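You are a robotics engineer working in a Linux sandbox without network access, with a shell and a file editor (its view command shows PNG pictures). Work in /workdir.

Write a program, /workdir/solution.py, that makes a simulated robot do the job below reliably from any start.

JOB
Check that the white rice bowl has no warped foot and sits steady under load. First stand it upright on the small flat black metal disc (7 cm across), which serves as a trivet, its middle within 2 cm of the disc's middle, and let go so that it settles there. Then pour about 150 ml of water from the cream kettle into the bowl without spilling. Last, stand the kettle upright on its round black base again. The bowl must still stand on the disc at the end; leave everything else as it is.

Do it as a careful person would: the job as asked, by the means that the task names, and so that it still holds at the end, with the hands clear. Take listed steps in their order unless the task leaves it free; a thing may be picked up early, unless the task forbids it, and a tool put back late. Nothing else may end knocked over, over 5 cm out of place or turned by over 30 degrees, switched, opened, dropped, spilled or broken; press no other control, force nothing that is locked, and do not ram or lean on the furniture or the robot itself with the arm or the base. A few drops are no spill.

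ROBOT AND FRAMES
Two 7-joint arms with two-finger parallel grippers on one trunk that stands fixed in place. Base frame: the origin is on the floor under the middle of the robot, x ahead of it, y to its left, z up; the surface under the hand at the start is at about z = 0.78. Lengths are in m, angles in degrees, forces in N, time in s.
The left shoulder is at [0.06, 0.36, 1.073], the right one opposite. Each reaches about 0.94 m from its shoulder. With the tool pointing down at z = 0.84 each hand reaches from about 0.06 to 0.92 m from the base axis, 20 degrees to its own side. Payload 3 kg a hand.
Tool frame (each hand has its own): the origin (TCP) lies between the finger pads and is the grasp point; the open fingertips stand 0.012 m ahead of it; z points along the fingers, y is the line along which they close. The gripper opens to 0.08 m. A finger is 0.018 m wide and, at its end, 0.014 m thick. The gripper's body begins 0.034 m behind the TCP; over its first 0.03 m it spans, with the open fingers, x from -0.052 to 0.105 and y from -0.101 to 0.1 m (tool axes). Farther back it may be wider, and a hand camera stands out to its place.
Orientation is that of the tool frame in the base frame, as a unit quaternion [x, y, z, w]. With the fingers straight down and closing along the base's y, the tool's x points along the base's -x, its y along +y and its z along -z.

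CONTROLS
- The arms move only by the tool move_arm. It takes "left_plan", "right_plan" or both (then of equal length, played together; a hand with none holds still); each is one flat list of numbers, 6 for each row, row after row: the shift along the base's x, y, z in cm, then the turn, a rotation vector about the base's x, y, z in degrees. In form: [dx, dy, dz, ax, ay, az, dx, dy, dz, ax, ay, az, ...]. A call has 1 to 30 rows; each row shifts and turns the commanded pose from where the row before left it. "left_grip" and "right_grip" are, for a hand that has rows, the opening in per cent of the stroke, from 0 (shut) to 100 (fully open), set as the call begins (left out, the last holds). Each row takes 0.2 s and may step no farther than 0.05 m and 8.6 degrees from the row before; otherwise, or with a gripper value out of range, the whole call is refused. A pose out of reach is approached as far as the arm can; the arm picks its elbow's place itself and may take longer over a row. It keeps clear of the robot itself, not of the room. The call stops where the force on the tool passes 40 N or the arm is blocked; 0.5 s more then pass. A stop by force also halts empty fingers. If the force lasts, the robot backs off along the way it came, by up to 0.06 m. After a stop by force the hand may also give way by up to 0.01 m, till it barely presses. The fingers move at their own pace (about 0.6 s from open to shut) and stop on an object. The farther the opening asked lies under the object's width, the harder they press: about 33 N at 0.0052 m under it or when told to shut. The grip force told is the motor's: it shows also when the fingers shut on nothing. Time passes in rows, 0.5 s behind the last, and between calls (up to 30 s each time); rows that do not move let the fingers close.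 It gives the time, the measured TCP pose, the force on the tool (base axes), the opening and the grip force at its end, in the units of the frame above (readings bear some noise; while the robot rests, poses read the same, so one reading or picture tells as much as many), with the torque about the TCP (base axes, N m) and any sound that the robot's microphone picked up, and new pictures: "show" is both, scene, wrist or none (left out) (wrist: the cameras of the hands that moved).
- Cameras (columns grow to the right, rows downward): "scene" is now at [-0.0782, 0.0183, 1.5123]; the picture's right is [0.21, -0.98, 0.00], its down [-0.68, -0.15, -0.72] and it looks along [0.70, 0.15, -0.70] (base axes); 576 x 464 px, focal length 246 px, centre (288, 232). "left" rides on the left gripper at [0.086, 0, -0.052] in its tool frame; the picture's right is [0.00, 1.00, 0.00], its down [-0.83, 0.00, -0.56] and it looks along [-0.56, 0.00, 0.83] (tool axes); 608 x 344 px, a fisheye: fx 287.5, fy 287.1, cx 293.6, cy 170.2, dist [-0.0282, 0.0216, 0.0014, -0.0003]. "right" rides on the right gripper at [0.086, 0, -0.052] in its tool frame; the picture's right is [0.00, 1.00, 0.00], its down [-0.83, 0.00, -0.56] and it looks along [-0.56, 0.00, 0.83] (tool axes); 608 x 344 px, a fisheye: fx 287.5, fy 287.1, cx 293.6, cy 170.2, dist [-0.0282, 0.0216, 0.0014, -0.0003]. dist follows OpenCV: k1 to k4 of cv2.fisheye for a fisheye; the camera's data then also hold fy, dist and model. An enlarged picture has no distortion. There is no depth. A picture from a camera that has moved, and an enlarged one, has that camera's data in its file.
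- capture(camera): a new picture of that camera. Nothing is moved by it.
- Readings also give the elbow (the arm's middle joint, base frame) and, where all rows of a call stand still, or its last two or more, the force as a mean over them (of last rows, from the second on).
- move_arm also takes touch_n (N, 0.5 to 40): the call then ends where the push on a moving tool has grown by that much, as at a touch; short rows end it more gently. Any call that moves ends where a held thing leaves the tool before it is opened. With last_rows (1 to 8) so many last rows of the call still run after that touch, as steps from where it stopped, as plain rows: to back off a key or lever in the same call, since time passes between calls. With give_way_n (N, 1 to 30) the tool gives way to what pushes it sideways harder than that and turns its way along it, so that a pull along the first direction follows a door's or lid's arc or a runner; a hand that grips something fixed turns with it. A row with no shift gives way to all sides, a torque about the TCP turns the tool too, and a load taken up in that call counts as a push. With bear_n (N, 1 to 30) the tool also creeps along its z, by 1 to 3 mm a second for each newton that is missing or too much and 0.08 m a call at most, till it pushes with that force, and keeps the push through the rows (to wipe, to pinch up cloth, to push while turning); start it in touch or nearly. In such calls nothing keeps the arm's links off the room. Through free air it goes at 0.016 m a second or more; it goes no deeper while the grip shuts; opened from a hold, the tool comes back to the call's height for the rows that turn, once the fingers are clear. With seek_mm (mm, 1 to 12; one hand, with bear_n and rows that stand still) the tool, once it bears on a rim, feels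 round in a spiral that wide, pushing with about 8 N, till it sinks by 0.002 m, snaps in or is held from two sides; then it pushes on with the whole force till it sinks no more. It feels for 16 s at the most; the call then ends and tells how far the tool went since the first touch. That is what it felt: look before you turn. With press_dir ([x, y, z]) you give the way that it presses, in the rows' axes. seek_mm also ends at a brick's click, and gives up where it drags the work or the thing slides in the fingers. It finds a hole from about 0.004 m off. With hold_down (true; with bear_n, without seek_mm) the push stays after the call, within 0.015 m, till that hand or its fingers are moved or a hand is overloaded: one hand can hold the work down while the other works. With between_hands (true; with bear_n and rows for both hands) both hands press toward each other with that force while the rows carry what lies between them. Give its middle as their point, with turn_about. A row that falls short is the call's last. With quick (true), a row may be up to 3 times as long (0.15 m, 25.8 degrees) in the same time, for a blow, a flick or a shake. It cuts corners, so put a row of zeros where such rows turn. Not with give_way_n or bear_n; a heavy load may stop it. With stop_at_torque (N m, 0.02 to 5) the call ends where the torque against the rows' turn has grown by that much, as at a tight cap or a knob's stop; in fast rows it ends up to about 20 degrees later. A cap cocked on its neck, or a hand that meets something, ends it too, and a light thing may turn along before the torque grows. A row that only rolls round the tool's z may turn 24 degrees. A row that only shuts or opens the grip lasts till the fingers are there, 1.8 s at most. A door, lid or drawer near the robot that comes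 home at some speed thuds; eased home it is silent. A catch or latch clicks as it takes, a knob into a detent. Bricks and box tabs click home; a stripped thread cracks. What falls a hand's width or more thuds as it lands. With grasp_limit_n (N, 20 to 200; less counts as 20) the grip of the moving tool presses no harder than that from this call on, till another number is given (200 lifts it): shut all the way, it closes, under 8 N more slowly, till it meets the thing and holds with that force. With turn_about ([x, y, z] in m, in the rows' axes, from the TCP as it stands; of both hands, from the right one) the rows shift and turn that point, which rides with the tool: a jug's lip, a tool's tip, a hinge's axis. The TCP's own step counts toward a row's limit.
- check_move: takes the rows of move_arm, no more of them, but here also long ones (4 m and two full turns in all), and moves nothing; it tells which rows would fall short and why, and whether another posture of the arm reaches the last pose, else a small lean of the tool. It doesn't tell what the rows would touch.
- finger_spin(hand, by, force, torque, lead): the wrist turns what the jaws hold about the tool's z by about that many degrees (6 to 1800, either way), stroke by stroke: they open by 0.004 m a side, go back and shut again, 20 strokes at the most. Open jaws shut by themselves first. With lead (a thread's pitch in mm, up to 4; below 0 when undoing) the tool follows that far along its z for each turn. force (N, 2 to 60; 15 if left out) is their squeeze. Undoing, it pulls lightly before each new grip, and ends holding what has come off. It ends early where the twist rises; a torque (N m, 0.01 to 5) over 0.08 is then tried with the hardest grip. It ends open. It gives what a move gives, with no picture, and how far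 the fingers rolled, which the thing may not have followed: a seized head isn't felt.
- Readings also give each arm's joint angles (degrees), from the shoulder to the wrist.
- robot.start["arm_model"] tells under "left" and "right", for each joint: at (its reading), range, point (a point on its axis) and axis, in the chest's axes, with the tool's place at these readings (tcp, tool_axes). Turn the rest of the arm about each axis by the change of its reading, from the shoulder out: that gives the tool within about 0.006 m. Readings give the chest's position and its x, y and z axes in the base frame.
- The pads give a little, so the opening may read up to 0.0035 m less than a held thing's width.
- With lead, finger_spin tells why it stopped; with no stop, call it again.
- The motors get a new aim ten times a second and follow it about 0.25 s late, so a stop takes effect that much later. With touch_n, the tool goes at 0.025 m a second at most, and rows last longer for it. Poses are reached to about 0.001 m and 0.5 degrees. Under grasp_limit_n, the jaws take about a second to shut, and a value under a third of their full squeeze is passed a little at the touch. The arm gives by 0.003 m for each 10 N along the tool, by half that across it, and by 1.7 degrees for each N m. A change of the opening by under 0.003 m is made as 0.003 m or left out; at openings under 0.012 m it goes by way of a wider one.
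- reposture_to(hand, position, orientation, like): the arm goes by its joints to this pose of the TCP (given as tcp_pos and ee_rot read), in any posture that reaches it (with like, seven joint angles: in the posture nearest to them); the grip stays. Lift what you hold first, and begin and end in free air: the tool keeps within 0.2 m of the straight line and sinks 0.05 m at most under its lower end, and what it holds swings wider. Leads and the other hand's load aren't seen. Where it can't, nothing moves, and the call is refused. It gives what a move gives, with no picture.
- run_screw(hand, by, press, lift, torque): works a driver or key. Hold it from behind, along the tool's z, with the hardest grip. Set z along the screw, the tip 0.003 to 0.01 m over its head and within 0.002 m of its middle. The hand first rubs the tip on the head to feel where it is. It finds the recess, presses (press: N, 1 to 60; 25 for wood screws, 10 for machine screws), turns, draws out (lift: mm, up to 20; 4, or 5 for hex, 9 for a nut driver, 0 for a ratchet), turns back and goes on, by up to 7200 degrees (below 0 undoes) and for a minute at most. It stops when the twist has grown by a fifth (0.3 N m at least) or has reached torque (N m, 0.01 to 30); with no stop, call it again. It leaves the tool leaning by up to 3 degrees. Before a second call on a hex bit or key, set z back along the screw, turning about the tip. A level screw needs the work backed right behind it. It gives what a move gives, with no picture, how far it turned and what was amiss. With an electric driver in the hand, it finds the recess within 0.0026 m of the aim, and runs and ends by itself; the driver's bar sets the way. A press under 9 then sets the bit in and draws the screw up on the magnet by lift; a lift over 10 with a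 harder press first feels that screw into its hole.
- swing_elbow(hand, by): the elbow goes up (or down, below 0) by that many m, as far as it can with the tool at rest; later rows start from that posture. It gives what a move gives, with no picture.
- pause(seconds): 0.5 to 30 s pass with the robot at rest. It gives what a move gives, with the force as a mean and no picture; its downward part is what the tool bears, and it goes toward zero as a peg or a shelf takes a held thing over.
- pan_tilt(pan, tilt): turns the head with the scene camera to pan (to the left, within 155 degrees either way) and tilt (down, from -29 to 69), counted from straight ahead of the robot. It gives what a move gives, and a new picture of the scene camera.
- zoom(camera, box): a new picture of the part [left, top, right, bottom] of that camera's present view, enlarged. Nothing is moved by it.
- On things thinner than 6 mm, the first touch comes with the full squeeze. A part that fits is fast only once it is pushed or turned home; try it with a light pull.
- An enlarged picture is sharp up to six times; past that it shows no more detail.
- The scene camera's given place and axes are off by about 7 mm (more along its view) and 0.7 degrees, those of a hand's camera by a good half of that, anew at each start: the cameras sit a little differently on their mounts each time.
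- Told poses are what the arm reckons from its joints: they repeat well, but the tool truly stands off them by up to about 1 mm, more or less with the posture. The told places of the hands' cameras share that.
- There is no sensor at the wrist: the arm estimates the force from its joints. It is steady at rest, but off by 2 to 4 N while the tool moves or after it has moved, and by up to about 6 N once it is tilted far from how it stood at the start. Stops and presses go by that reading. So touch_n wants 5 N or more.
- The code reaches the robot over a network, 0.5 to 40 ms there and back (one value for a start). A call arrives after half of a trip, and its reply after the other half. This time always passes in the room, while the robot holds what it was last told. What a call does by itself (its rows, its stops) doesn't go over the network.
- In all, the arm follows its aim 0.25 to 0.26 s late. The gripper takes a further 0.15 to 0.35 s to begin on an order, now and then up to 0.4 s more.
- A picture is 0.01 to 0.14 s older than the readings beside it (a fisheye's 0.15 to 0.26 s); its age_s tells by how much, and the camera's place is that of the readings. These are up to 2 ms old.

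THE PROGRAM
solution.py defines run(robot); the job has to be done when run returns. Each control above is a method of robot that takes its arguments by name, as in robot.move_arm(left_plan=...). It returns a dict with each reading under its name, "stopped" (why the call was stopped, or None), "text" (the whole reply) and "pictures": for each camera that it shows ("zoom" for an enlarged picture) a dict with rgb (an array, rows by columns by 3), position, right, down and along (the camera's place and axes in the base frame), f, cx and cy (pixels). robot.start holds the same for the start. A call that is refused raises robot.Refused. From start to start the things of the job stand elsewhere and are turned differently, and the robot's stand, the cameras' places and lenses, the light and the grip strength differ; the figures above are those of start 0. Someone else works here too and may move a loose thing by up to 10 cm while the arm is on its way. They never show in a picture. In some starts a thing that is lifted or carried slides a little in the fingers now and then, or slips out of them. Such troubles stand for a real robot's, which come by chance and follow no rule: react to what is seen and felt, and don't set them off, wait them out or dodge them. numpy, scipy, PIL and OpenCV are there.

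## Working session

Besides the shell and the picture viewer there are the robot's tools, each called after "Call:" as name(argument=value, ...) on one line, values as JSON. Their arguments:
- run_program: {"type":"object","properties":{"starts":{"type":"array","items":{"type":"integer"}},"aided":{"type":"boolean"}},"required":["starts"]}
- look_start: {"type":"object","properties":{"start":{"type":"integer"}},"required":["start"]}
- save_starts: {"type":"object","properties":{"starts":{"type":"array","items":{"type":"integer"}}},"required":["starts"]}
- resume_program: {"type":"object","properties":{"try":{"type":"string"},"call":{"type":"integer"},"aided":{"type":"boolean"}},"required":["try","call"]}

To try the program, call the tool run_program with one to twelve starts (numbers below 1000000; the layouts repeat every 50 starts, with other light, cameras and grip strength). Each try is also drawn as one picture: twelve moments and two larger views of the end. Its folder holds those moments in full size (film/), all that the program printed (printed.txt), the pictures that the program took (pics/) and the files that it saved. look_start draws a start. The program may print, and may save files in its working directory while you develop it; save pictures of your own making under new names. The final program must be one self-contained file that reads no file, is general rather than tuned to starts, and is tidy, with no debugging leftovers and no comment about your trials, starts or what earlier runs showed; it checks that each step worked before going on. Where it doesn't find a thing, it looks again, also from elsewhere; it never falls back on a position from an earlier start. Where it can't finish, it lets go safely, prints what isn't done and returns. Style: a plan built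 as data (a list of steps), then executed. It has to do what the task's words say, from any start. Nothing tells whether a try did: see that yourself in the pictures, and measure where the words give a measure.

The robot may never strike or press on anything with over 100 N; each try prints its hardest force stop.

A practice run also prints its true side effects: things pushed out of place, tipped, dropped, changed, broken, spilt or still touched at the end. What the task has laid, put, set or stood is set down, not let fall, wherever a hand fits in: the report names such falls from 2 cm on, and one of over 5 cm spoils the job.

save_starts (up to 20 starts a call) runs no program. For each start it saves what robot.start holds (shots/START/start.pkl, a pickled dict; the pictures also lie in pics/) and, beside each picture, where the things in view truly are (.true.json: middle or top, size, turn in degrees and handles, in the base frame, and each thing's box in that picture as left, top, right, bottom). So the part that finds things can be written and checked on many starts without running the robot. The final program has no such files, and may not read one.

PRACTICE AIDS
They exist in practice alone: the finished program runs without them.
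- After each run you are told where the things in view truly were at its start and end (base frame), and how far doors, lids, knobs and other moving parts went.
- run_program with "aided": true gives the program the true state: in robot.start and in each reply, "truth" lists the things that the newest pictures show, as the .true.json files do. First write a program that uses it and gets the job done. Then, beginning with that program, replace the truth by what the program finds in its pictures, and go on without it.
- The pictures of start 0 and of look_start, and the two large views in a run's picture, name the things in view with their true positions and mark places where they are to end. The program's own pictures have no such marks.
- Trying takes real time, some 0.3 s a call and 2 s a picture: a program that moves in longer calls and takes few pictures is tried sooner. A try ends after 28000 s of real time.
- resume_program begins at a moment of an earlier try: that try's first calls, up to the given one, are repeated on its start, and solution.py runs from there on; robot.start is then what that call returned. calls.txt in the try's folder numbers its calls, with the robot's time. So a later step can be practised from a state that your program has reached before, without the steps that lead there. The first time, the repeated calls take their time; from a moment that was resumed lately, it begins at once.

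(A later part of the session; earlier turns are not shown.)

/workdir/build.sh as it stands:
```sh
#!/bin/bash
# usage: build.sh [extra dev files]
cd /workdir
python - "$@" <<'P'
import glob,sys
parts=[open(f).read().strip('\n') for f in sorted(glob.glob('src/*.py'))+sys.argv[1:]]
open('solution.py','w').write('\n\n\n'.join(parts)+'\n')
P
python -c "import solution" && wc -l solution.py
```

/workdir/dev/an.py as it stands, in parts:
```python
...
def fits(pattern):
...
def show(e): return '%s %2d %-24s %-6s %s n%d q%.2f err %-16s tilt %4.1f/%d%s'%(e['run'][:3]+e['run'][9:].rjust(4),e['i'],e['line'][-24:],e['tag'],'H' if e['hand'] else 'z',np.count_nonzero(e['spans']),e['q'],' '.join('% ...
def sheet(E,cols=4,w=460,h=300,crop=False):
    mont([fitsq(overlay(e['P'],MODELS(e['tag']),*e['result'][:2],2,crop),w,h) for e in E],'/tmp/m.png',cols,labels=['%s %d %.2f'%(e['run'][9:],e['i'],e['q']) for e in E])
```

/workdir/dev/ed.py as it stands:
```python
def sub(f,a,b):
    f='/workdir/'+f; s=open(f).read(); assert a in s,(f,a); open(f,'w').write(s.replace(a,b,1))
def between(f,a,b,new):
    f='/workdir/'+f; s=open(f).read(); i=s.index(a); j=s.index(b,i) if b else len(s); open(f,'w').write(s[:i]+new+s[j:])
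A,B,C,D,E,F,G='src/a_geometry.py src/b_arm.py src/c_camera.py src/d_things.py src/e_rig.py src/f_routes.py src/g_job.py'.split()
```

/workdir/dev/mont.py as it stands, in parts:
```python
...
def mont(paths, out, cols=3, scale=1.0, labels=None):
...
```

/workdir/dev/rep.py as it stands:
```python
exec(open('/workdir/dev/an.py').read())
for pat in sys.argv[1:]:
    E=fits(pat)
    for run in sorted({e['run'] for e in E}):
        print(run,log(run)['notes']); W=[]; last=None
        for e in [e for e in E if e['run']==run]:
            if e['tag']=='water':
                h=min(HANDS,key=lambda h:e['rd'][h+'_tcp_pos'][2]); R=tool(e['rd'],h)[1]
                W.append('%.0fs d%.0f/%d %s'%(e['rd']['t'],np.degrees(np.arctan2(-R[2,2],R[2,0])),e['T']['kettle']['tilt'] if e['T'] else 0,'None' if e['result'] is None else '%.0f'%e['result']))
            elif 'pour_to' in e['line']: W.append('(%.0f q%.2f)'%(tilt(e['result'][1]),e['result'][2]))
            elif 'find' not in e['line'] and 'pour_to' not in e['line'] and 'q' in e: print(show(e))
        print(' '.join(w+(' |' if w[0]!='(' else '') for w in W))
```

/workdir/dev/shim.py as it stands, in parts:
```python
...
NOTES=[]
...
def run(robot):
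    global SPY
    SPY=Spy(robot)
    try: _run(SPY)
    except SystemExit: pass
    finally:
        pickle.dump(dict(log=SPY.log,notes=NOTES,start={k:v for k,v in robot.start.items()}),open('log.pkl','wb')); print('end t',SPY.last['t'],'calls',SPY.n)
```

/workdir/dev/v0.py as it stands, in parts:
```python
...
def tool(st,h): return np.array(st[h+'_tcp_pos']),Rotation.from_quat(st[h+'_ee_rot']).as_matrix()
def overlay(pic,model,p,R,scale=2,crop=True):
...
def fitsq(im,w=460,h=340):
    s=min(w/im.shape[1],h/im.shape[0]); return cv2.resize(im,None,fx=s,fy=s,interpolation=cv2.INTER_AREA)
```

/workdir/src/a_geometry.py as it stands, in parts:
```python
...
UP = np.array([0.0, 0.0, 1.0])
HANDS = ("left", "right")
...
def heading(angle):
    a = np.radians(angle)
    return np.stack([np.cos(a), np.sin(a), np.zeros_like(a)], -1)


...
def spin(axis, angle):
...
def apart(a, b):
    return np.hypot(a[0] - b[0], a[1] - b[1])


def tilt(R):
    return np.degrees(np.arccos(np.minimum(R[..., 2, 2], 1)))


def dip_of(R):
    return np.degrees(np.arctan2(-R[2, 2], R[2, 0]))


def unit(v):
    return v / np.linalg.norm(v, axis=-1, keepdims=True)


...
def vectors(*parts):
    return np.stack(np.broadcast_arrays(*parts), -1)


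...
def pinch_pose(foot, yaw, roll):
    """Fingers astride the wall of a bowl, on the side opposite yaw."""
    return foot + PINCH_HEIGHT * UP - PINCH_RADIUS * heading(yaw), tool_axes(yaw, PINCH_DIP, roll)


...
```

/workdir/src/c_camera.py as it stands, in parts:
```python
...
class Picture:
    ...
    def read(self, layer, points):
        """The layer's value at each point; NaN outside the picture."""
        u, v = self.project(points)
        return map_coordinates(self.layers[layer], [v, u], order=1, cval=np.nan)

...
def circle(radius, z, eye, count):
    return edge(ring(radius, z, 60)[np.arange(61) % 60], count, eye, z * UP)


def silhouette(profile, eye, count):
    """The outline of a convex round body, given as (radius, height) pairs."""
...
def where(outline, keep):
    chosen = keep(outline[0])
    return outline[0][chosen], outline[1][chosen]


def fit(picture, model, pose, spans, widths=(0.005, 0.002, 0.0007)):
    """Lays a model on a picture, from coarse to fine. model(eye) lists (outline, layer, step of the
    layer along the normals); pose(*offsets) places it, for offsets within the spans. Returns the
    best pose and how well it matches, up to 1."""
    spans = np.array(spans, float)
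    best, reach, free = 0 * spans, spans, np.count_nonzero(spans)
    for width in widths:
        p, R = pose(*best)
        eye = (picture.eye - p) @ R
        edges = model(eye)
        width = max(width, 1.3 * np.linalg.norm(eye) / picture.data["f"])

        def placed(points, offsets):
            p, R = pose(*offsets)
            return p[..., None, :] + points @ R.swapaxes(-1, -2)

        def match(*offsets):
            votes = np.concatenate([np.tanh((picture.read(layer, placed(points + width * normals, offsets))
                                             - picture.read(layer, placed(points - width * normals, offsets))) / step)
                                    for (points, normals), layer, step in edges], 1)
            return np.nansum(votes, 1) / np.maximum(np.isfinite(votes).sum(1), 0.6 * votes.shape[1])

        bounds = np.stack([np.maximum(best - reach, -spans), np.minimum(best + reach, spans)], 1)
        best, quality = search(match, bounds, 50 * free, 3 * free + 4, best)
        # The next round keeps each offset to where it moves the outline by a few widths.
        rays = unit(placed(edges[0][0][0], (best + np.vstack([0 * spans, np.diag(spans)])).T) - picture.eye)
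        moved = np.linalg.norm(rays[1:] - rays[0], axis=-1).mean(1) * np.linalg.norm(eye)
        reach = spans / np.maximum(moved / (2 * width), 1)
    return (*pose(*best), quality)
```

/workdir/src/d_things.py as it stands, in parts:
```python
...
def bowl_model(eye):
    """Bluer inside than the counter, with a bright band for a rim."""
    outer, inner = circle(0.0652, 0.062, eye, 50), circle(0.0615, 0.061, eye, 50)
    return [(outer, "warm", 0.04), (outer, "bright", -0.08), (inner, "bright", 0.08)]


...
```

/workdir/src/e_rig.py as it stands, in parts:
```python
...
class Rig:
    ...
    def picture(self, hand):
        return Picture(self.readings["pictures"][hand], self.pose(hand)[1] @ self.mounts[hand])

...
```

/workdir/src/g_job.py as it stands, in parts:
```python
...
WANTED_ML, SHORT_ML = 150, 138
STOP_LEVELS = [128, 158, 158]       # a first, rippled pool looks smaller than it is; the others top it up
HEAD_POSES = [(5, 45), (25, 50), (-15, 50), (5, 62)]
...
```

Call:
run_program(starts=[133,126], aided=true)

```text
start 133: the program ran to its end; ended at 252 s after 153 calls; force stops 0; side effects: none; picture: runs/027_start133/film.png
truly, at the start (base frame, m): rice bowl middle [0.678, 0.018, 0.812], turned -163.0 degrees; burner cap middle [0.503, -0.146, 0.788], turned -138.0 degrees; kettle middle [0.84, -0.311, 0.894], turned -90.0 degrees; urn tap lever middle [0.585, -0.56, 0.953], turned to 0.0 degrees (shut 0.0, open 60.0); sponge middle [0.58, -0.3, 0.795]; kettle lid middle [0.841, -0.283, 0.995], turned to -0.0 degrees (shut 0.0, open 82.0); urn heat dial middle [0.632, -0.5, 0.831], turned to 180.0 degrees (shut 180.0, open 0.0); kettle switch middle [0.743, -0.335, 0.818], turned to -0.0 degrees (shut 0.0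, open 14.0); mug middle [0.763, 0.204, 0.828], turned -80.0 degrees; urn middle [0.715, -0.56, 0.975], turned -90.0 degrees; tea towel middle [0.421, -0.603, 0.781], its own corners [[0.341, -0.45, 0.782], [0.339, -0.746, 0.781], [0.492, -0.753, 0.781], [0.494, -0.457, 0.782]], 100% lying open; kettle base middle [0.84, -0.28, 0.791], turned -90.0 degrees; mug middle [0.896, 0.079, 0.828], turned -103.0 degrees
truly, at the end (base frame, m): rice bowl middle [0.513, -0.146, 0.828], turned 171.0 degrees; burner cap middle [0.503, -0.146, 0.788], turned -138.0 degrees; kettle middle [0.822, -0.254, 0.894], turned 128.0 degrees; urn tap lever middle [0.585, -0.56, 0.953], turned to 0.0 degrees (shut 0.0, open 60.0); urn lid middle [0.741, -0.56, 1.187], turned -90.0 degrees; microwave power dial middle [0.64, 0.547, 0.974], turned to 180.0 degrees (shut 0.0, open 180.0)
truly, parts that move: urn tap lever turns from 0 (shut) to 60 (open) degrees: 0 at the start, 0 to 0 on the way, 0 at the end; kettle lid turns from 0 (shut) to 82 (open) degrees: -0 at the start, -0 to 0.1 on the way, -0 at the end; urn heat dial turns from 180 (shut) to 0 (open) degrees: 180 at the start, 180 to 180 on the way, 180 at the end; kettle switch turns from 0 (shut) to 14 (open) degrees: -0 at the start, -0 to -0 on the way, 0 at the end; microwave power dial turns from 0 (shut) to 180 (open) degrees: 180 at the start, 180 to 180 on the way, 180 at the end; tea table right drawer slides from 0 (shut) to 320 (open) mm: 0 at the start, 0 to 0 on the way, 0 at the end; microwave timer dial turns from 0 (shut) to 300 (open) degrees: -0 at the start, -0 to -0 on the way, -0 at the end
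Done: the bowl stands on the disc with about 139 ml, the kettle on its base.
end t 251.2 calls 153

start 126: the program ran to its end; ended at 251 s after 147 calls; force stops 0; side effects: none; picture: runs/027_start126/film.png
truly, at the start (base frame, m): rice bowl middle [0.617, 0.167, 0.812], turned 89.0 degrees; burner cap middle [0.379, 0.462, 0.788], turned -54.0 degrees; kettle middle [0.79, -0.117, 0.894], turned -90.0 degrees; kettle lid middle [0.791, -0.089, 0.995], turned to -0.0 degrees (shut 0.0, open 82.0); kettle switch middle [0.693, -0.141, 0.818], turned to -0.0 degrees (shut 0.0, open 14.0); microwave power dial middle [0.59, 0.547, 0.974], turned to 180.0 degrees (shut 0.0, open 180.0); kettle base middle [0.79, -0.086, 0.791], turned -90.0 degrees; microwave timer dial middle [0.59, 0.547, 0.877], turned to -0.0 degrees (shut 0.0, open 300.0); sponge middle [0.53, -0.3, 0.795]; mug middle [0.713, 0.398, 0.828], turned -80.0 degrees; mug middle [0.851, 0.147, 0.828], turned -86.0 degrees
truly, at the end (base frame, m): rice bowl middle [0.372, 0.458, 0.828], turned 111.0 degrees; burner cap middle [0.379, 0.462, 0.788], turned -54.0 degrees; kettle middle [0.758, -0.089, 0.894], turned -177.0 degrees; urn lid middle [0.691, -0.56, 1.187], turned -90.0 degrees; urn tap lever middle [0.535, -0.56, 0.953], turned to 0.0 degrees (shut 0.0, open 60.0); microwave power dial middle [0.59, 0.547, 0.974], turned to 180.0 degrees (shut 0.0, open 180.0)
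truly, parts that move: kettle lid turns from 0 (shut) to 82 (open) degrees: -0 at the start, -0 to 0.1 on the way, -0 at the end; kettle switch turns from 0 (shut) to 14 (open) degrees: -0 at the start, -0 to -0 on the way, 0 at the end; microwave power dial turns from 0 (shut) to 180 (open) degrees: 180 at the start, 180 to 180 on the way, 180 at the end; microwave timer dial turns from 0 (shut) to 300 (open) degrees: -0 at the start, -0 to -0 on the way, -0 at the end; urn tap lever turns from 0 (shut) to 60 (open) degrees: 0 at the start, 0 to 0 on the way, 0 at the end; lunch box lid turns from 0 (shut) to 105 (open) degrees: -0 at the start, -0 to -0 on the way, -0 at the end; tea table left drawer slides from 0 (shut) to 320 (open) mm: -0 at the start, -0 to -0 on the way, -0 at the end; microwave door turns from 0 (shut) to 100 (open) degrees: 0 at the start, 0 to 0 on the way, 0 at the end
Done: the bowl stands on the disc with about 139 ml, the kettle on its base.
end t 250.9 calls 147
```

```bash
cd /workdir; export OMP_NUM_THREADS=1; python dev/rep.py 027 | cut -c1-1800
```

```text
027_start126 [(0, 'clear_view', 0.0), (2, 'survey', 7.4), (6, 'pick_bowl', 8.5), (10, 'bowl_route', 'right', [-90.0, 60.37, 78.92, -0.05]), (17, 'place_bowl', 29.3), (30, 'survey', 54.8), (33, 'turn_kettle', 56.2), (36, 'kettle_route', 'left', [2.72, 0.53, 0.4, 1.1, 98.34, 28.33, 0.57, 0.24, 1.23, 72.13, 49.09]), (38, 'twist_route', 'left', [-92.95, -24.29, 66.51]), (57, 'twist_route', 'right', [-16.25, 12.78, 75.02]), (68, 'lift_kettle', 136.1), (80, 'carry_kettle', 164.9), (83, 'pour', 177.2), (131, 'return_kettle', 211.6), (144, 'survey', 249.9), (147, 'check_end', 250.9)]
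027 126  8 pick_bowl                bowl   H n2 q0.47 err   -0    2   -1   tilt  0.0/0
027 126  9 pick_bowl                bowl   H n5 q0.49 err   -1    1    2   tilt  0.4/0
027 126 10 place_bowl               disc   H n2 q0.54 err   -0    1   -0   tilt  0.0/0
027 126 11 place_bowl/over_disc     bowl   H n4 q0.34 err    3    1    1   tilt  2.6/1
027 126 12 place_bowl/over_disc     bowl   H n4 q0.30 err    3    2   -1   tilt  0.8/2
027 126 13 place_bowl               bowl   H n5 q0.66 err   -2   -1    4   tilt  3.8/5
027 126 14 place_bowl               bowl   z n5 q0.62 err    8   -1  -12   tilt  4.9/5
027 126 15 survey/bowl_stands       bowl   z n5 q0.62 err    8   11  -13   tilt  5.2/5
027 126 22 turn_kettle              bowl   z n5 q0.61 err    9   11  -13   tilt  5.3/5
027 126 23 tle/twist/look_at_kettle kettle H n2 q0.56 err   -0   -2    0   tilt  0.0/0 yaw 1.3
027 126 24 tle/twist/look_at_kettle kettle H n2 q0.54 err    0   -1    0   tilt  0.0/0 yaw 1.3
027 126 25 turn_kettle              kettle z n4 q0.46 err   16   17  -10   tilt  0.0/0 yaw 1.2
027 126 26 tle/twist/look_at_kettle kettle H n2 q0.30 err   -3   -3    0   tilt  0.0/0 yaw 1.2
027 126 27 tle/twist/look_at_kettle kettle H n2 q0.40 err   -1   -2    0   tilt  0.0/0 yaw 1.2
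027 126 28 turn_kettle              kettle z n4 q0.56 err   15   18  -10   tilt  0.0/0 yaw 0.8
027 126 29 lift_kettle              base   z n3 q0.44 err   -2   20    0   tilt  0.0/0
027 126 30 ft_kettle/look_at_kettle kettle H n3 q0.50 err   -0    2    0   tilt  0.0/0 yaw -0.2
027 126 31 ft_kettle/look_at_kettle kettle H n3 q0.59 err   -0    0    0   tilt  0.0/0 yaw 0.4
027 126 32 lift_kettle              base   H n2 q0.39 err   -3    1    0   tilt  0.0/0
027 126 33 lift_kettle/kettle_foot  kettle H n6 q0.54 err    0   -1    1   tilt  4.8/5 yaw -0.1
027 126 34 carry_kettle/kettle_foot kettle H n6 q0.46 err    2    0    2   tilt 24.1/25 yaw 1.3
027 126 35 carry_kettle/tip         kettle H n3 q0.49 err   -0    1    0   tilt 39.4/40 yaw 0.9
027 126 36 pour/tip                 kettle H n3 q0.46 err   -0    1    1   tilt 50.3/51 yaw 1.0
027 126 37 pour/follow_bowl         bowl   z n2 q0.61 err    8   11  -13   tilt  5.3/5
027 126 76 pour/kettle_foot         kettle H n6 q0.53 err   -0    2    0   tilt 70.2/70 yaw 2.7
027 126 78 return_kettle            base   z n3 q0.56 err    0   20    0   tilt  0.0/0
027 126 79 lower_kettle/kettle_foot kettle H n6 q0.56 err   -1   -1   -2   tilt  2.0/4 yaw 0.6
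027 126 80 lower_kettle/kettle_foot kettle H n6 q0.56 err   -1   -1   -1   tilt  0.5/2 yaw 0.6
027 126 81 rn_kettle/look_at_kettle kettle H n3 q0.56 err    3   -0    0   tilt  0.0/0 yaw 0.8
027 126 82 return_kettle            base   H n2 q0.40 err   -3    0    0   tilt  0.0/0
027 126 83 survey/bowl_stands       bowl   z n5 q0.62 err    8   12  -13   tilt  5.3/5
(54 q0.44) 181s d49/54 0 | (56 q0.43) 182s d52/57 0 | (59 q0.45) 184s d55/60 0 | (62 q0.46) 185s d58/63 0 | (65 q0.45) 187s d61/65 0 | (67 q0.47) 188s d64/68 0 | (70 q0.49) 190s d67/70 0 | (73 q0.52) 191s d70/72 0 | (74 q0.54) 192s d73/73 0 | (72 q0.50) 194s d76/73 0 | (75 q0.51) 195s d79/75 0 | (78 q0.52) 197s d82/77 35 | 198s d82/77 52 | (79 q0.50) 199s d83/78 65 | 200s d83/78 75 | (79 q0.50) 201s d84/78 83 | (79 q0.51) 203s d85/78 96 | (80 q0.52) 204s d87/79 105 | 205s d87/79 109 | (80 q0.50) 206s d88/79 114 | 208s d88/79 123 | 212s d76/70 139 |
027_start133 [(0, 'clear_view', 0.0), (2, 'survey', 7.9), (6, 'pick_bowl', 9.0), (10, 'bowl_route', 'right', [90.0, -16.08, -46.52, -0.05]), (17, 'place_bowl', 28.7), (29, 'survey', 48.3), (32, 'turn_kettle', 49.6), (37, 'kettle_route', 'left', [-49.98, 0.33, -0.05, 1.31, -79.99, 23.98, 0.58, 0.15, 1.05, -84.72, -45.42]), (39, 'twist_route', 'right', [-147.37, -29.35, 69.72]), (65, 'lift_kettle', 135.6), (77, 'carry_kettle', 165.2), (80, 'pour', 174.9), (136, 'return_kettle', 211.3), (150, 'survey', 250.2), (153, 'check_end', 251.2)]
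027 133  8 pick_bowl                bowl   H n2 q0.41 err    1    2   -1   tilt  0.0/0
027 133  9 pick_bowl                bowl   H n5 q0.42 err   -1    1    3   tilt  0.8/0
027 133 10 place_bowl               disc   H n2 q0.50 err    2   -0   -0   tilt  0.0/0
027 133 11 place_bowl/over_disc     bowl   H n4 q0.26 err   -5   -1    4   tilt  1.5/2
027 133 12 place_bowl/over_disc     bowl   H n4 q0.29 err   -5   -0    4   tilt  0.9/2
027 133 13 place_bowl               bowl   H n5 q0.56 err   -2    2    3   tilt  2.5/3
027 133 14 place_bowl               bowl   z n5 q0.61 err   -3    4    6   tilt  3.2/3
027 133 15 survey/bowl_stands       bowl   z n5 q0.62 err   -5    3    6   tilt  3.1/3
027 133 22 turn_kettle              bowl   z n5 q0.62 err   -4    2    6   tilt  3.1/3
027 133 23 tle/twist/look_at_kettle kettle H n2 q0.61 err    1   -1    0   tilt  0.0/0 yaw 0.4
027 133 24 tle/twist/look_at_kettle kettle H n2 q0.54 err   -0    1    0   tilt  0.0/0 yaw 0.4
027 133 25 turn_kettle              kettle z n4 q0.53 err    7    1   -5   tilt  0.0/0 yaw -0.6
027 133 26 lift_kettle              base   z n3 q0.41 err  -15    7    0   tilt  0.0/0
027 133 27 ft_kettle/look_at_kettle kettle H n3 q0.55 err    0   -1    0   tilt  0.0/0 yaw 0.5
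027 133 28 ft_kettle/look_at_kettle kettle H n3 q0.61 err    1    1    0   tilt  0.0/0 yaw -0.2
027 133 29 lift_kettle              base   H n2 q0.39 err   -0    3    0   tilt  0.0/0
027 133 30 lift_kettle/kettle_foot  kettle H n6 q0.55 err    0    2    3   tilt  2.3/1 yaw 0.2
027 133 31 carry_kettle/kettle_foot kettle H n6 q0.44 err    0   -3    3   tilt 29.5/28 yaw 0.5
027 133 32 carry_kettle/tip         kettle H n3 q0.39 err   -1   -2    2   tilt 44.7/44 yaw -0.2
027 133 33 pour/tip                 kettle H n3 q0.38 err   -1   -2    2   tilt 55.1/54 yaw 0.7
027 133 34 pour/follow_bowl         bowl   z n2 q0.60 err   -4    3    6   tilt  3.1/3
027 133 81 pour/kettle_foot         kettle H n6 q0.32 err   -1   -1    2   tilt 73.2/75 yaw 1.9
027 133 83 return_kettle            base   z n3 q0.60 err  -10    6    0   tilt  0.0/0
027 133 84 lower_kettle/kettle_foot kettle H n6 q0.51 err    1   -1    4   tilt 10.9/9 yaw 1.1
027 133 85 lower_kettle/kettle_foot kettle H n6 q0.56 err    0    2    2   tilt  0.8/1 yaw -0.5
027 133 86 rn_kettle/look_at_kettle kettle H n3 q0.62 err    1    1    0   tilt  0.0/0 yaw 0.6
027 133 87 return_kettle            base   H n2 q0.44 err   -0    3    0   tilt  0.0/0
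027 133 88 survey/bowl_stands       bowl   z n5 q0.62 err   -5    3    7   tilt  3.2/3
(58 q0.41) 178s d48/57 0 | (60 q0.41) 180s d51/60 0 | (63 q0.40) 181s d54/63 0 | (66 q0.40) 182s d57/66 0 | (67 q0.37) 184s d59/66 0 | (66 q0.45) 185s d63/66 0 | (66 q0.41) 186s d66/66 0 | (67 q0.43) 188s d69/66 0 | (68 q0.42) 189s d72/68 0 | (71 q0.42) 190s d75/71 0 | (74 q0.43) 192s d78/74 0 | (77 q0.43) 193s d80/76 0 | (76 q0.41) 194s d83/77 22 | 196s d83/76 28 | (78 q0.43) 197s d85/75 37 | (80 q0.39) 198s d86/73 36 | (77 q0.28) 199s d88/78 41 | (80 q0.30) 200s d90/75 58 | 201s d90/75 65 | (79 q0.25) 202s d91/76 71 | (80 q0.23) 203s d93/77 74 | (82 q0.23) 204s d95/79 80 | (83 q0.25) 205s d96/80 91 | 207s d96/80 104 | 208s d96/80 116 | 211s d88/72 139 |
```

View /workdir/runs/027_start133/film.png

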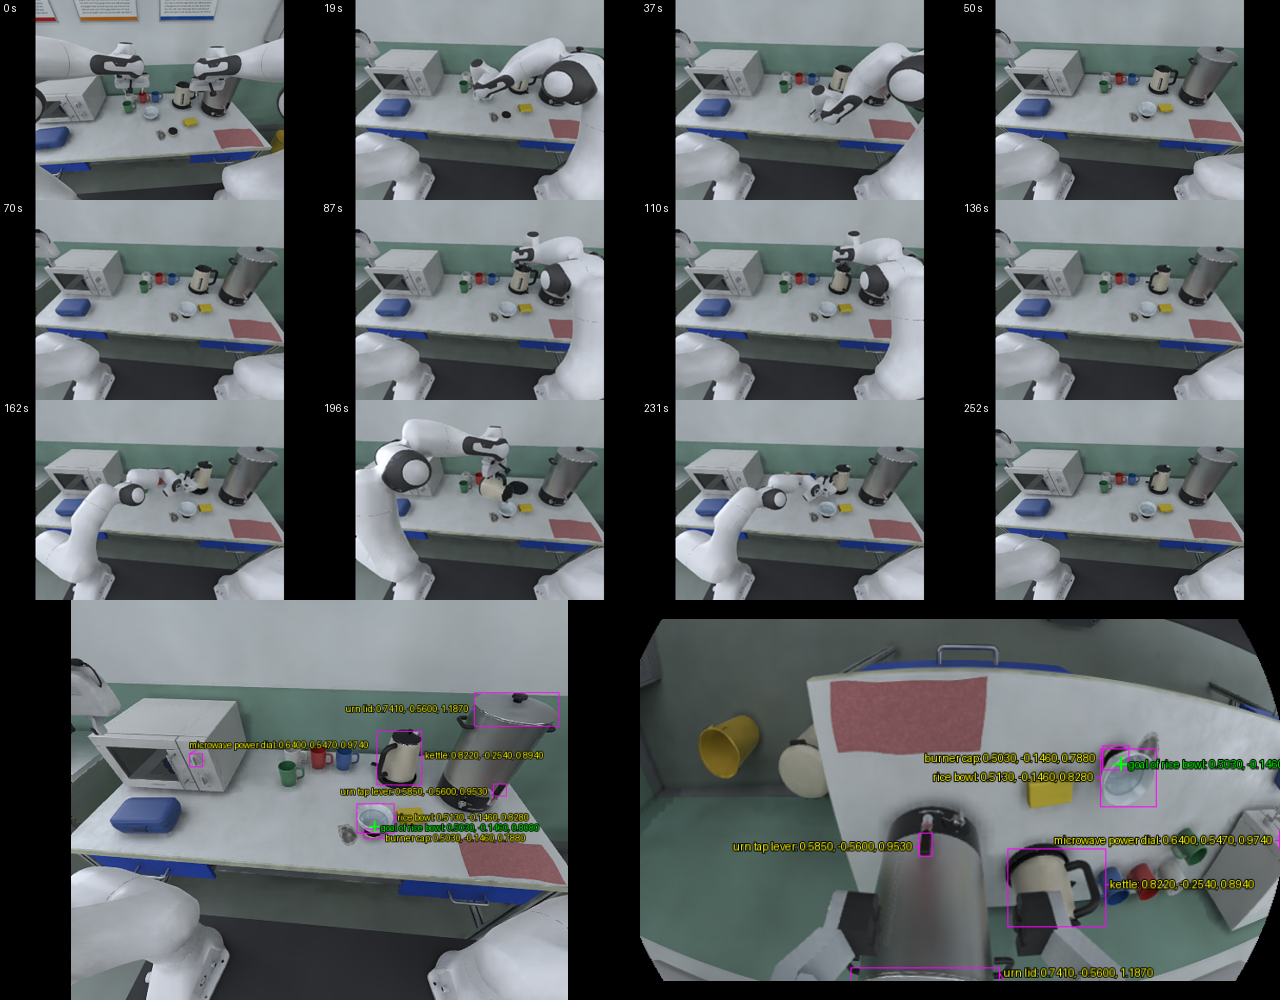

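View /workdir/runs/027_start126/film.png

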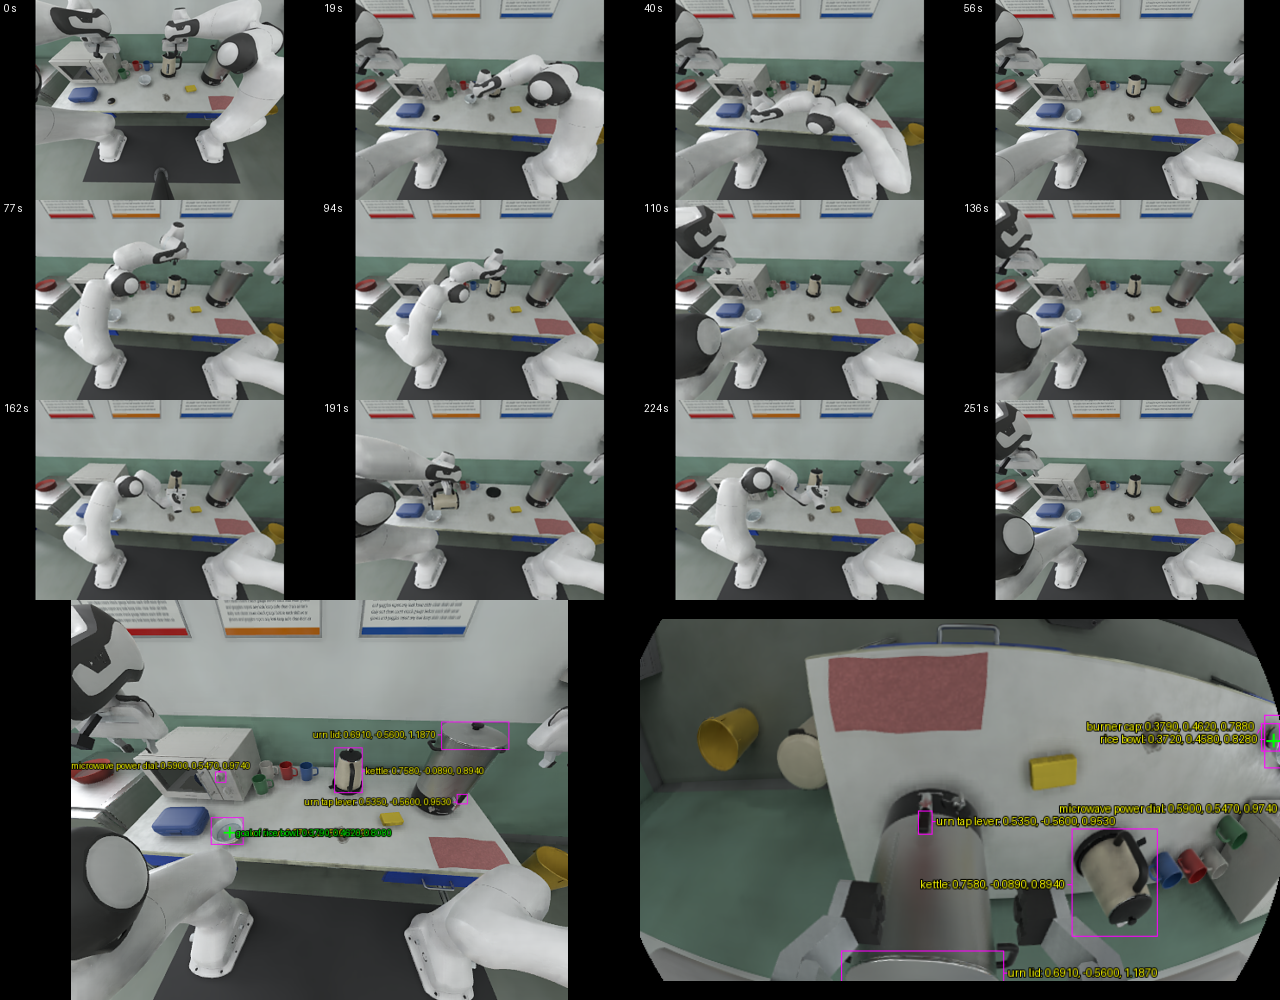

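```bash
cd /workdir; export OMP_NUM_THREADS=1; cat > /tmp/t.py <<'P'
exec(open('/workdir/dev/an.py').read())
E=[e for p in ('022','023','025','027') for e in fits(p) if 'over_disc' in e['line']]
print(len(E))
for e in E:
    h=min(HANDS,key=lambda h:e['rd'][h+'_tcp_pos'][2]); p,R=tool(e['rd'],h)
    print(e['run'][9:],h[0],'q%.2f'%e['q'],'err(tool)',np.round(e['err']@R*1000),'true centre in tool',np.round((e['true']-p)@R*1000),'tilt %.1f/%d'%(tilt(e['result'][1]),e['tilt']),'open %.4f'%e['rd'][h+'_opening'])
sheet(E[-4:][::2]+E[:4][::2],2,800,460)
P
python /tmp/t.py
```

```text
30
101 r q0.28 err(tool) [ 12.  -4. -19.] true centre in tool [ 2. 51. 36.] tilt 10.3/2 open 0.0038
101 r q0.34 err(tool) [  8.  -4. -12.] true centre in tool [ 2. 52. 36.] tilt 6.5/13 open 0.0038
107 l q0.29 err(tool) [  0.  -5. -19.] true centre in tool [-1. 52. 36.] tilt 12.6/0 open 0.0057
107 l q0.46 err(tool) [0. 2. 0.] true centre in tool [-1. 52. 35.] tilt 13.1/13 open 0.0057
109 l q0.38 err(tool) [ 4. -3. -4.] true centre in tool [ 2. 52. 39.] tilt 1.8/3 open 0.0046
109 l q0.31 err(tool) [11. -1. -2.] true centre in tool [ 2. 51. 39.] tilt 3.2/1 open 0.0046
114 l q0.41 err(tool) [ 0. -0. -2.] true centre in tool [ -0. -51.  37.] tilt 1.0/0 open 0.0057
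114 l q0.42 err(tool) [-0.  2. -4.] true centre in tool [  0. -52.  37.] tilt 1.2/1 open 0.0057
115 l q0.29 err(tool) [ -1.  -2. -20.] true centre in tool [-2. 51. 33.] tilt 13.4/1 open 0.0038
115 r q0.19 err(tool) [ -6.   4. -10.] true centre in tool [  3. -51.  35.] tilt 15.8/0 open 0.0049
115 r q0.24 err(tool) [ 12.   3. -16.] true centre in tool [  2. -52.  34.] tilt 18.0/1 open 0.0038
115 r q0.23 err(tool) [ 12.  -1. -20.] true centre in tool [ -0. -51.  34.] tilt 16.9/1 open 0.0038
115 r q0.37 err(tool) [-1.  1. -2.] true centre in tool [ -3. -51.  39.] tilt 1.6/2 open 0.0038
115 r q0.36 err(tool) [-1.  3. -2.] true centre in tool [ -0. -51.  34.] tilt 2.0/1 open 0.0038
115 r q0.27 err(tool) [ 3. 12. -3.] true centre in tool [ -1. -51.  34.] tilt 4.3/0 open 0.0038
119 l q0.51 err(tool) [ 2.  0. -1.] true centre in tool [-6. 51. 38.] tilt 5.0/5 open 0.0037
119 l q0.45 err(tool) [ 2.  0. -1.] true centre in tool [-4. 51. 44.] tilt 0.6/1 open 0.0037
119 l q0.19 err(tool) [ 14.   8. -21.] true centre in tool [-4. 52. 44.] tilt 12.7/0 open 0.0037
119 l q0.50 err(tool) [ 3. -1. -2.] true centre in tool [-1. 52. 37.] tilt 5.4/6 open 0.0048
119 l q0.39 err(tool) [ 2. -1. -2.] true centre in tool [-1. 52. 37.] tilt 0.5/1 open 0.0048
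138 r q0.28 err(tool) [ 10.   8. -20.] true centre in tool [ -2. -52.  36.] tilt 12.3/1 open 0.0047
138 r q0.26 err(tool) [ 4. 12. -6.] true centre in tool [ -3. -52.  36.] tilt 14.3/13 open 0.0047
103 l q0.36 err(tool) [-2. -0. -1.] true centre in tool [  0. -52.  39.] tilt 3.3/3 open 0.0055
103 l q0.33 err(tool) [-2. -1. -1.] true centre in tool [ -0. -52.  39.] tilt 0.4/1 open 0.0055
126 r q0.28 err(tool) [-3.  2.  2.] true centre in tool [ 2. 52. 36.] tilt 3.3/1 open 0.0053
126 r q0.23 err(tool) [-4.  0.  2.] true centre in tool [ 3. 52. 36.] tilt 2.2/3 open 0.0053
126 r q0.34 err(tool) [-3.  2. -0.] true centre in tool [ 2. 52. 35.] tilt 2.6/1 open 0.0053
126 r q0.30 err(tool) [-3.  2.  1.] true centre in tool [ 2. 52. 35.] tilt 0.8/2 open 0.0053
133 r q0.26 err(tool) [ 4.  2. -5.] true centre in tool [ -4. -51.  38.] tilt 1.5/2 open 0.0040
133 r q0.29 err(tool) [ 4.  2. -5.] true centre in tool [ -3. -51.  37.] tilt 0.9/2 open 0.0040
```

View /tmp/m.png

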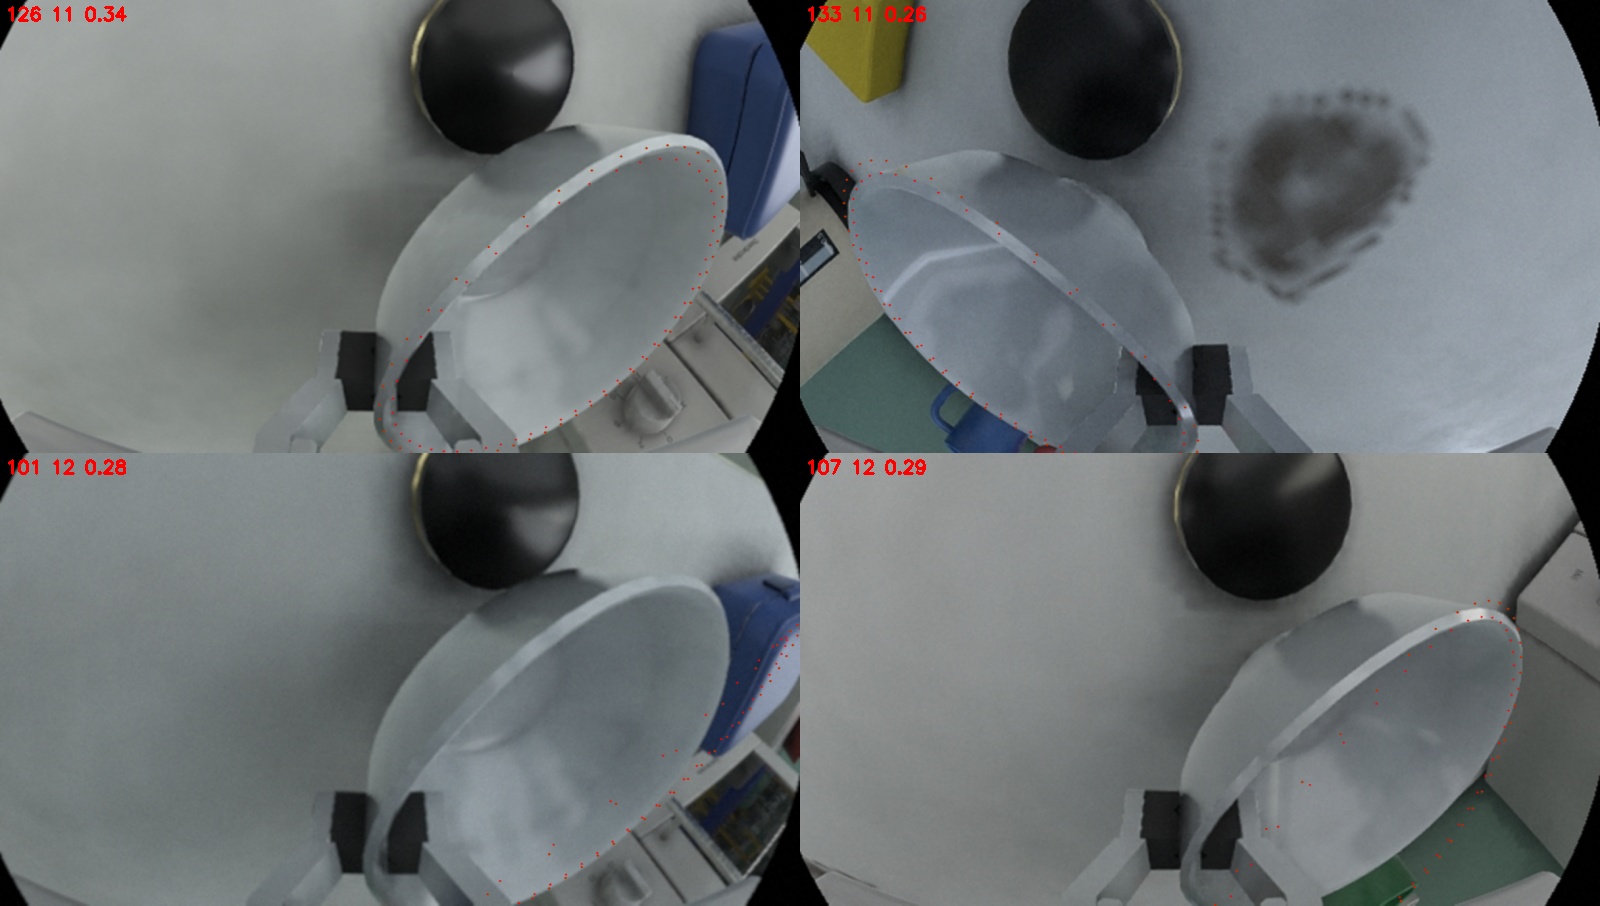

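```bash
cd /workdir; export OMP_NUM_THREADS=1; cat > /tmp/t.py <<'P'
exec(open('/workdir/dev/an.py').read())
import inspect
src=open('/workdir/src/c_camera.py').read()
src=src[src.index('def fit('):].replace("np.tanh((picture.read","TANH(layer,(picture.read").replace("picture.read(layer,","picture.read(layer.strip('~'),")
def TANH(layer,x): return np.abs(np.tanh(x)) if layer[0]=='~' else np.tanh(x)
exec(src)
E=[e for p in ('022','023','025','027') for e in fits(p) if 'over_disc' in e['line']]
def m0(eye): return bowl_model(eye)
def m1(eye):
    outer, inner = circle(0.0652, 0.062, eye, 50), circle(0.0615, 0.061, eye, 50)
    return [(outer, "~bright", 0.12), (outer, "bright", -0.08), (inner, "bright", 0.08)]
PROF=[(0.0652,0.061),(0.0632,0.051),(0.059,0.04),(0.0555,0.033),(0.051,0.027),(0.039,0.014),(0.028,0.006)]
def m2(eye):
    outer, inner = circle(0.0652, 0.062, eye, 50), circle(0.0615, 0.061, eye, 50)
    near=lambda p:p@unit(eye*(1,1,0))>0.03
    return [(silhouette(PROF,eye,80), "~bright", 0.1), (where(outer,near), "bright", -0.08), (inner, "bright", 0.08)]
def m3(eye):
    outer, inner = circle(0.0652, 0.062, eye, 50), circle(0.0615, 0.061, eye, 50)
    near=lambda p:p@unit(eye*(1,1,0))>0.03
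    return [(where(outer,lambda p:~near(p)), "~bright", 0.12),(where(outer,lambda p:~near(p)), "~warm", 0.06), (where(outer,near), "bright", -0.08), (where(inner,near), "bright", 0.08)]
def held(picture,tl,roll,model,spans):
    wall, axes = pinch_pose(np.zeros(3), 0, roll)
    def pose(swung, leaning, turned, dy, dz):
        R = tl[1] @ spin(1, swung) @ spin(0, leaning) @ axes.T @ spin(2,turned)
        return tl[0] + vectors(0.0, dy, dz) @ tl[1].T - R @ wall, R
    return fit(picture, model, pose, spans, (0.002, 0.001, 0.0007))
for model,spans in ((m0,[25,6,0,.002,.01]),(m0,[25,6,8,.002,.01]),(m1,[25,6,8,.002,.01]),(m2,[25,6,8,.002,.01]),(m3,[25,6,8,.002,.01])):
    out=[]
    for e in E:
        h=min(HANDS,key=lambda h:e['rd'][h+'_tcp_pos'][2]); p,R=tool(e['rd'],h)
        roll=90 if (np.linalg.norm(pinch_pose(np.zeros(3),0,90)[0]@pinch_pose(np.zeros(3),0,90)[1]+(e['true']-p)@R)<0.06) else -90
        r=held(e['P'],(p,R),roll,model,spans); e[model.__name__]=r
        out.append((*((r[0]+r[1]@(0.0315*UP)-e['true'])@R*1000),tilt(r[1])-e['tilt'],r[2]))
    out=np.array(out); print(model.__name__,spans[2],'mean',out.mean(0).round(2),'sd',out.std(0).round(2),'max',abs(out).max(0).round(1),'qmin',out[:,4].min().round(2))
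mont([fitsq(overlay(e['P'],m2,*e['m2'][:2],2,False),800,460) for e in E[-4:][::2]+E[:4][::2]],'/tmp/m.png',2)
P
python /tmp/t.py
```

```text
m0 0 mean [-0.13  0.76 -1.1   0.42  0.34] sd [2.74 1.55 2.21 1.23 0.07] max [4.5 3.8 4.7 2.9 0.5] qmin 0.23
m0 8 mean [ 1.26  0.33 -2.72  0.46  0.42] sd [2.1  1.81 2.95 1.63 0.06] max [ 5.5  3.2 17.   8.4  0.5] qmin 0.32
m1 8 mean [ 0.93  0.21 -2.74  0.93  0.57] sd [2.49 1.9  2.13 4.16 0.08] max [ 8.2  3.6 12.  22.3  0.7] qmin 0.33
m2 8 mean [-0.56  0.08 -2.55  2.91  0.53] sd [4.38 1.31 3.23 6.61 0.08] max [14.6  2.9 14.9 25.2  0.7] qmin 0.38
m3 8 mean [-0.15  0.22 -1.71  1.17  0.64] sd [2.17 1.7  1.59 4.01 0.08] max [ 8.2  3.2  6.3 22.5  0.8] qmin 0.39
```

View /tmp/m.png

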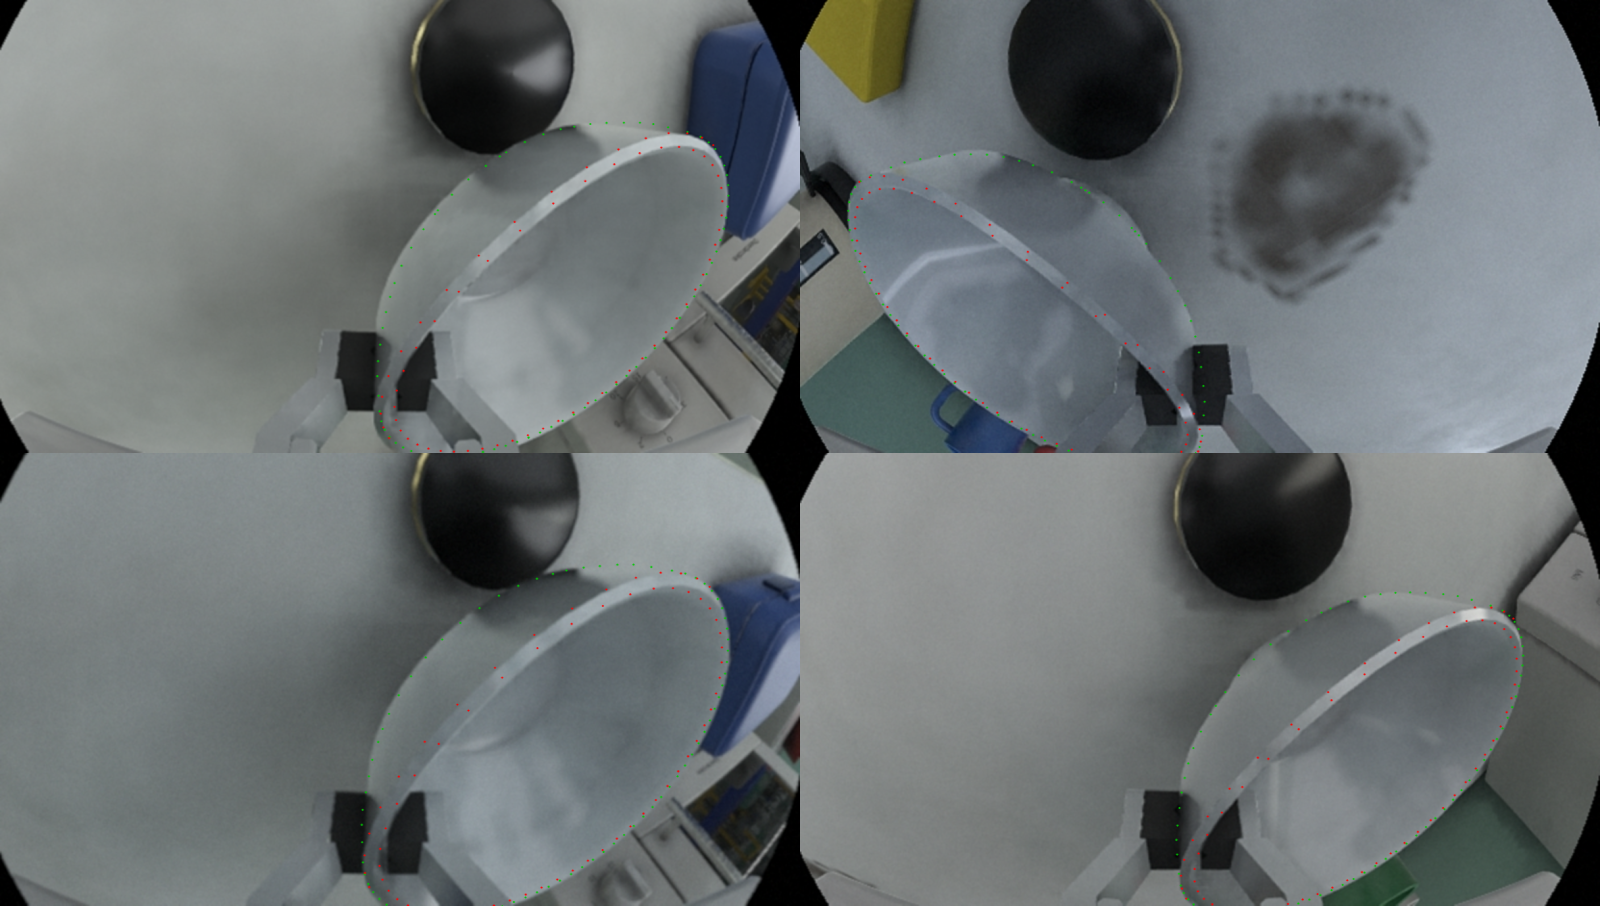

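```bash
cd /workdir; cat > /tmp/p.py <<'P'
exec(open('dev/ed.py').read())
sub(G,'[128, 158, 158]','[137, 158, 158]')
sub('dev/shim.py',"notes=NOTES,","notes=NOTES,T=SPY.T,")
P
python /tmp/p.py
cat > dev/s2.py <<'P'
exec(open('/workdir/dev/an.py').read())
for pat in sys.argv[1:]:
    E=fits(pat)
    for run in sorted({e['run'] for e in E}):
        R=[e for e in E if e['run']==run]; G=log(run); T=R[-1]['T']; out=run
        if T:
            b,d,k,kb=(T.get(n) for n in('rice bowl','burner cap','kettle','kettle base'))
            foot=np.array(k['handles'][0])-0.125*heading(k['yaw'])
            out+=' bowl %.0fmm/%d° kettle %smm/%d° z%.3f'%(1000*apart(b['centre'],d['centre']),b['tilt'],'%.0f'%(1000*apart(foot,kb['centre'])) if kb else '?',k['tilt'],k['centre'][2])
        W=[e for e in R if e['tag']=='water']
        st=[i for i,e in enumerate(W) if 'pour_to' not in e['line']]
        f=lambda e:'None' if e['result'] is None else '%.0f'%e['result']
        def dp(e):
            h=min(HANDS,key=lambda h:e['rd'][h+'_tcp_pos'][2]); return dip_of(tool(e['rd'],h)[1])
        on=next((e for e in W if e['result']),None)
        if on: out+=' onset d%.0f/%s'%(dp(on),on['T']['kettle']['tilt'] if T else '')
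        out+=' '+' ; '.join('%s d%.0f => %s'%(','.join(f(e) for e in W[max(i-4,0):i]),dp(W[i-1]),f(W[i])) for i in st)
        out+=' | '+' '.join(n[1][0]+':'+n[2][0]+('%.0f'%n[3][0] if n[1][0]!='b' else '') for n in G['notes'] if len(n)==4)
        kq=[e['q'] for e in R if 'pour_to' in e['line'] and 'q' in e]
        if kq: out+=' kq%.2f'%min(kq)
        print(out)
        for e in R:
            if 'q' in e and e['hand'] and 'pour_to' not in e['line'] and (np.abs(e['err']).max()>0.007 or e['q']<0.25): print('   ',show(e))
            if 'q' in e and not e['hand'] and 'find' not in e['line'] and e['q']<0.4: print('   ',show(e))
P
./build.sh dev/shim.py
```

```text
1227 solution.py
```

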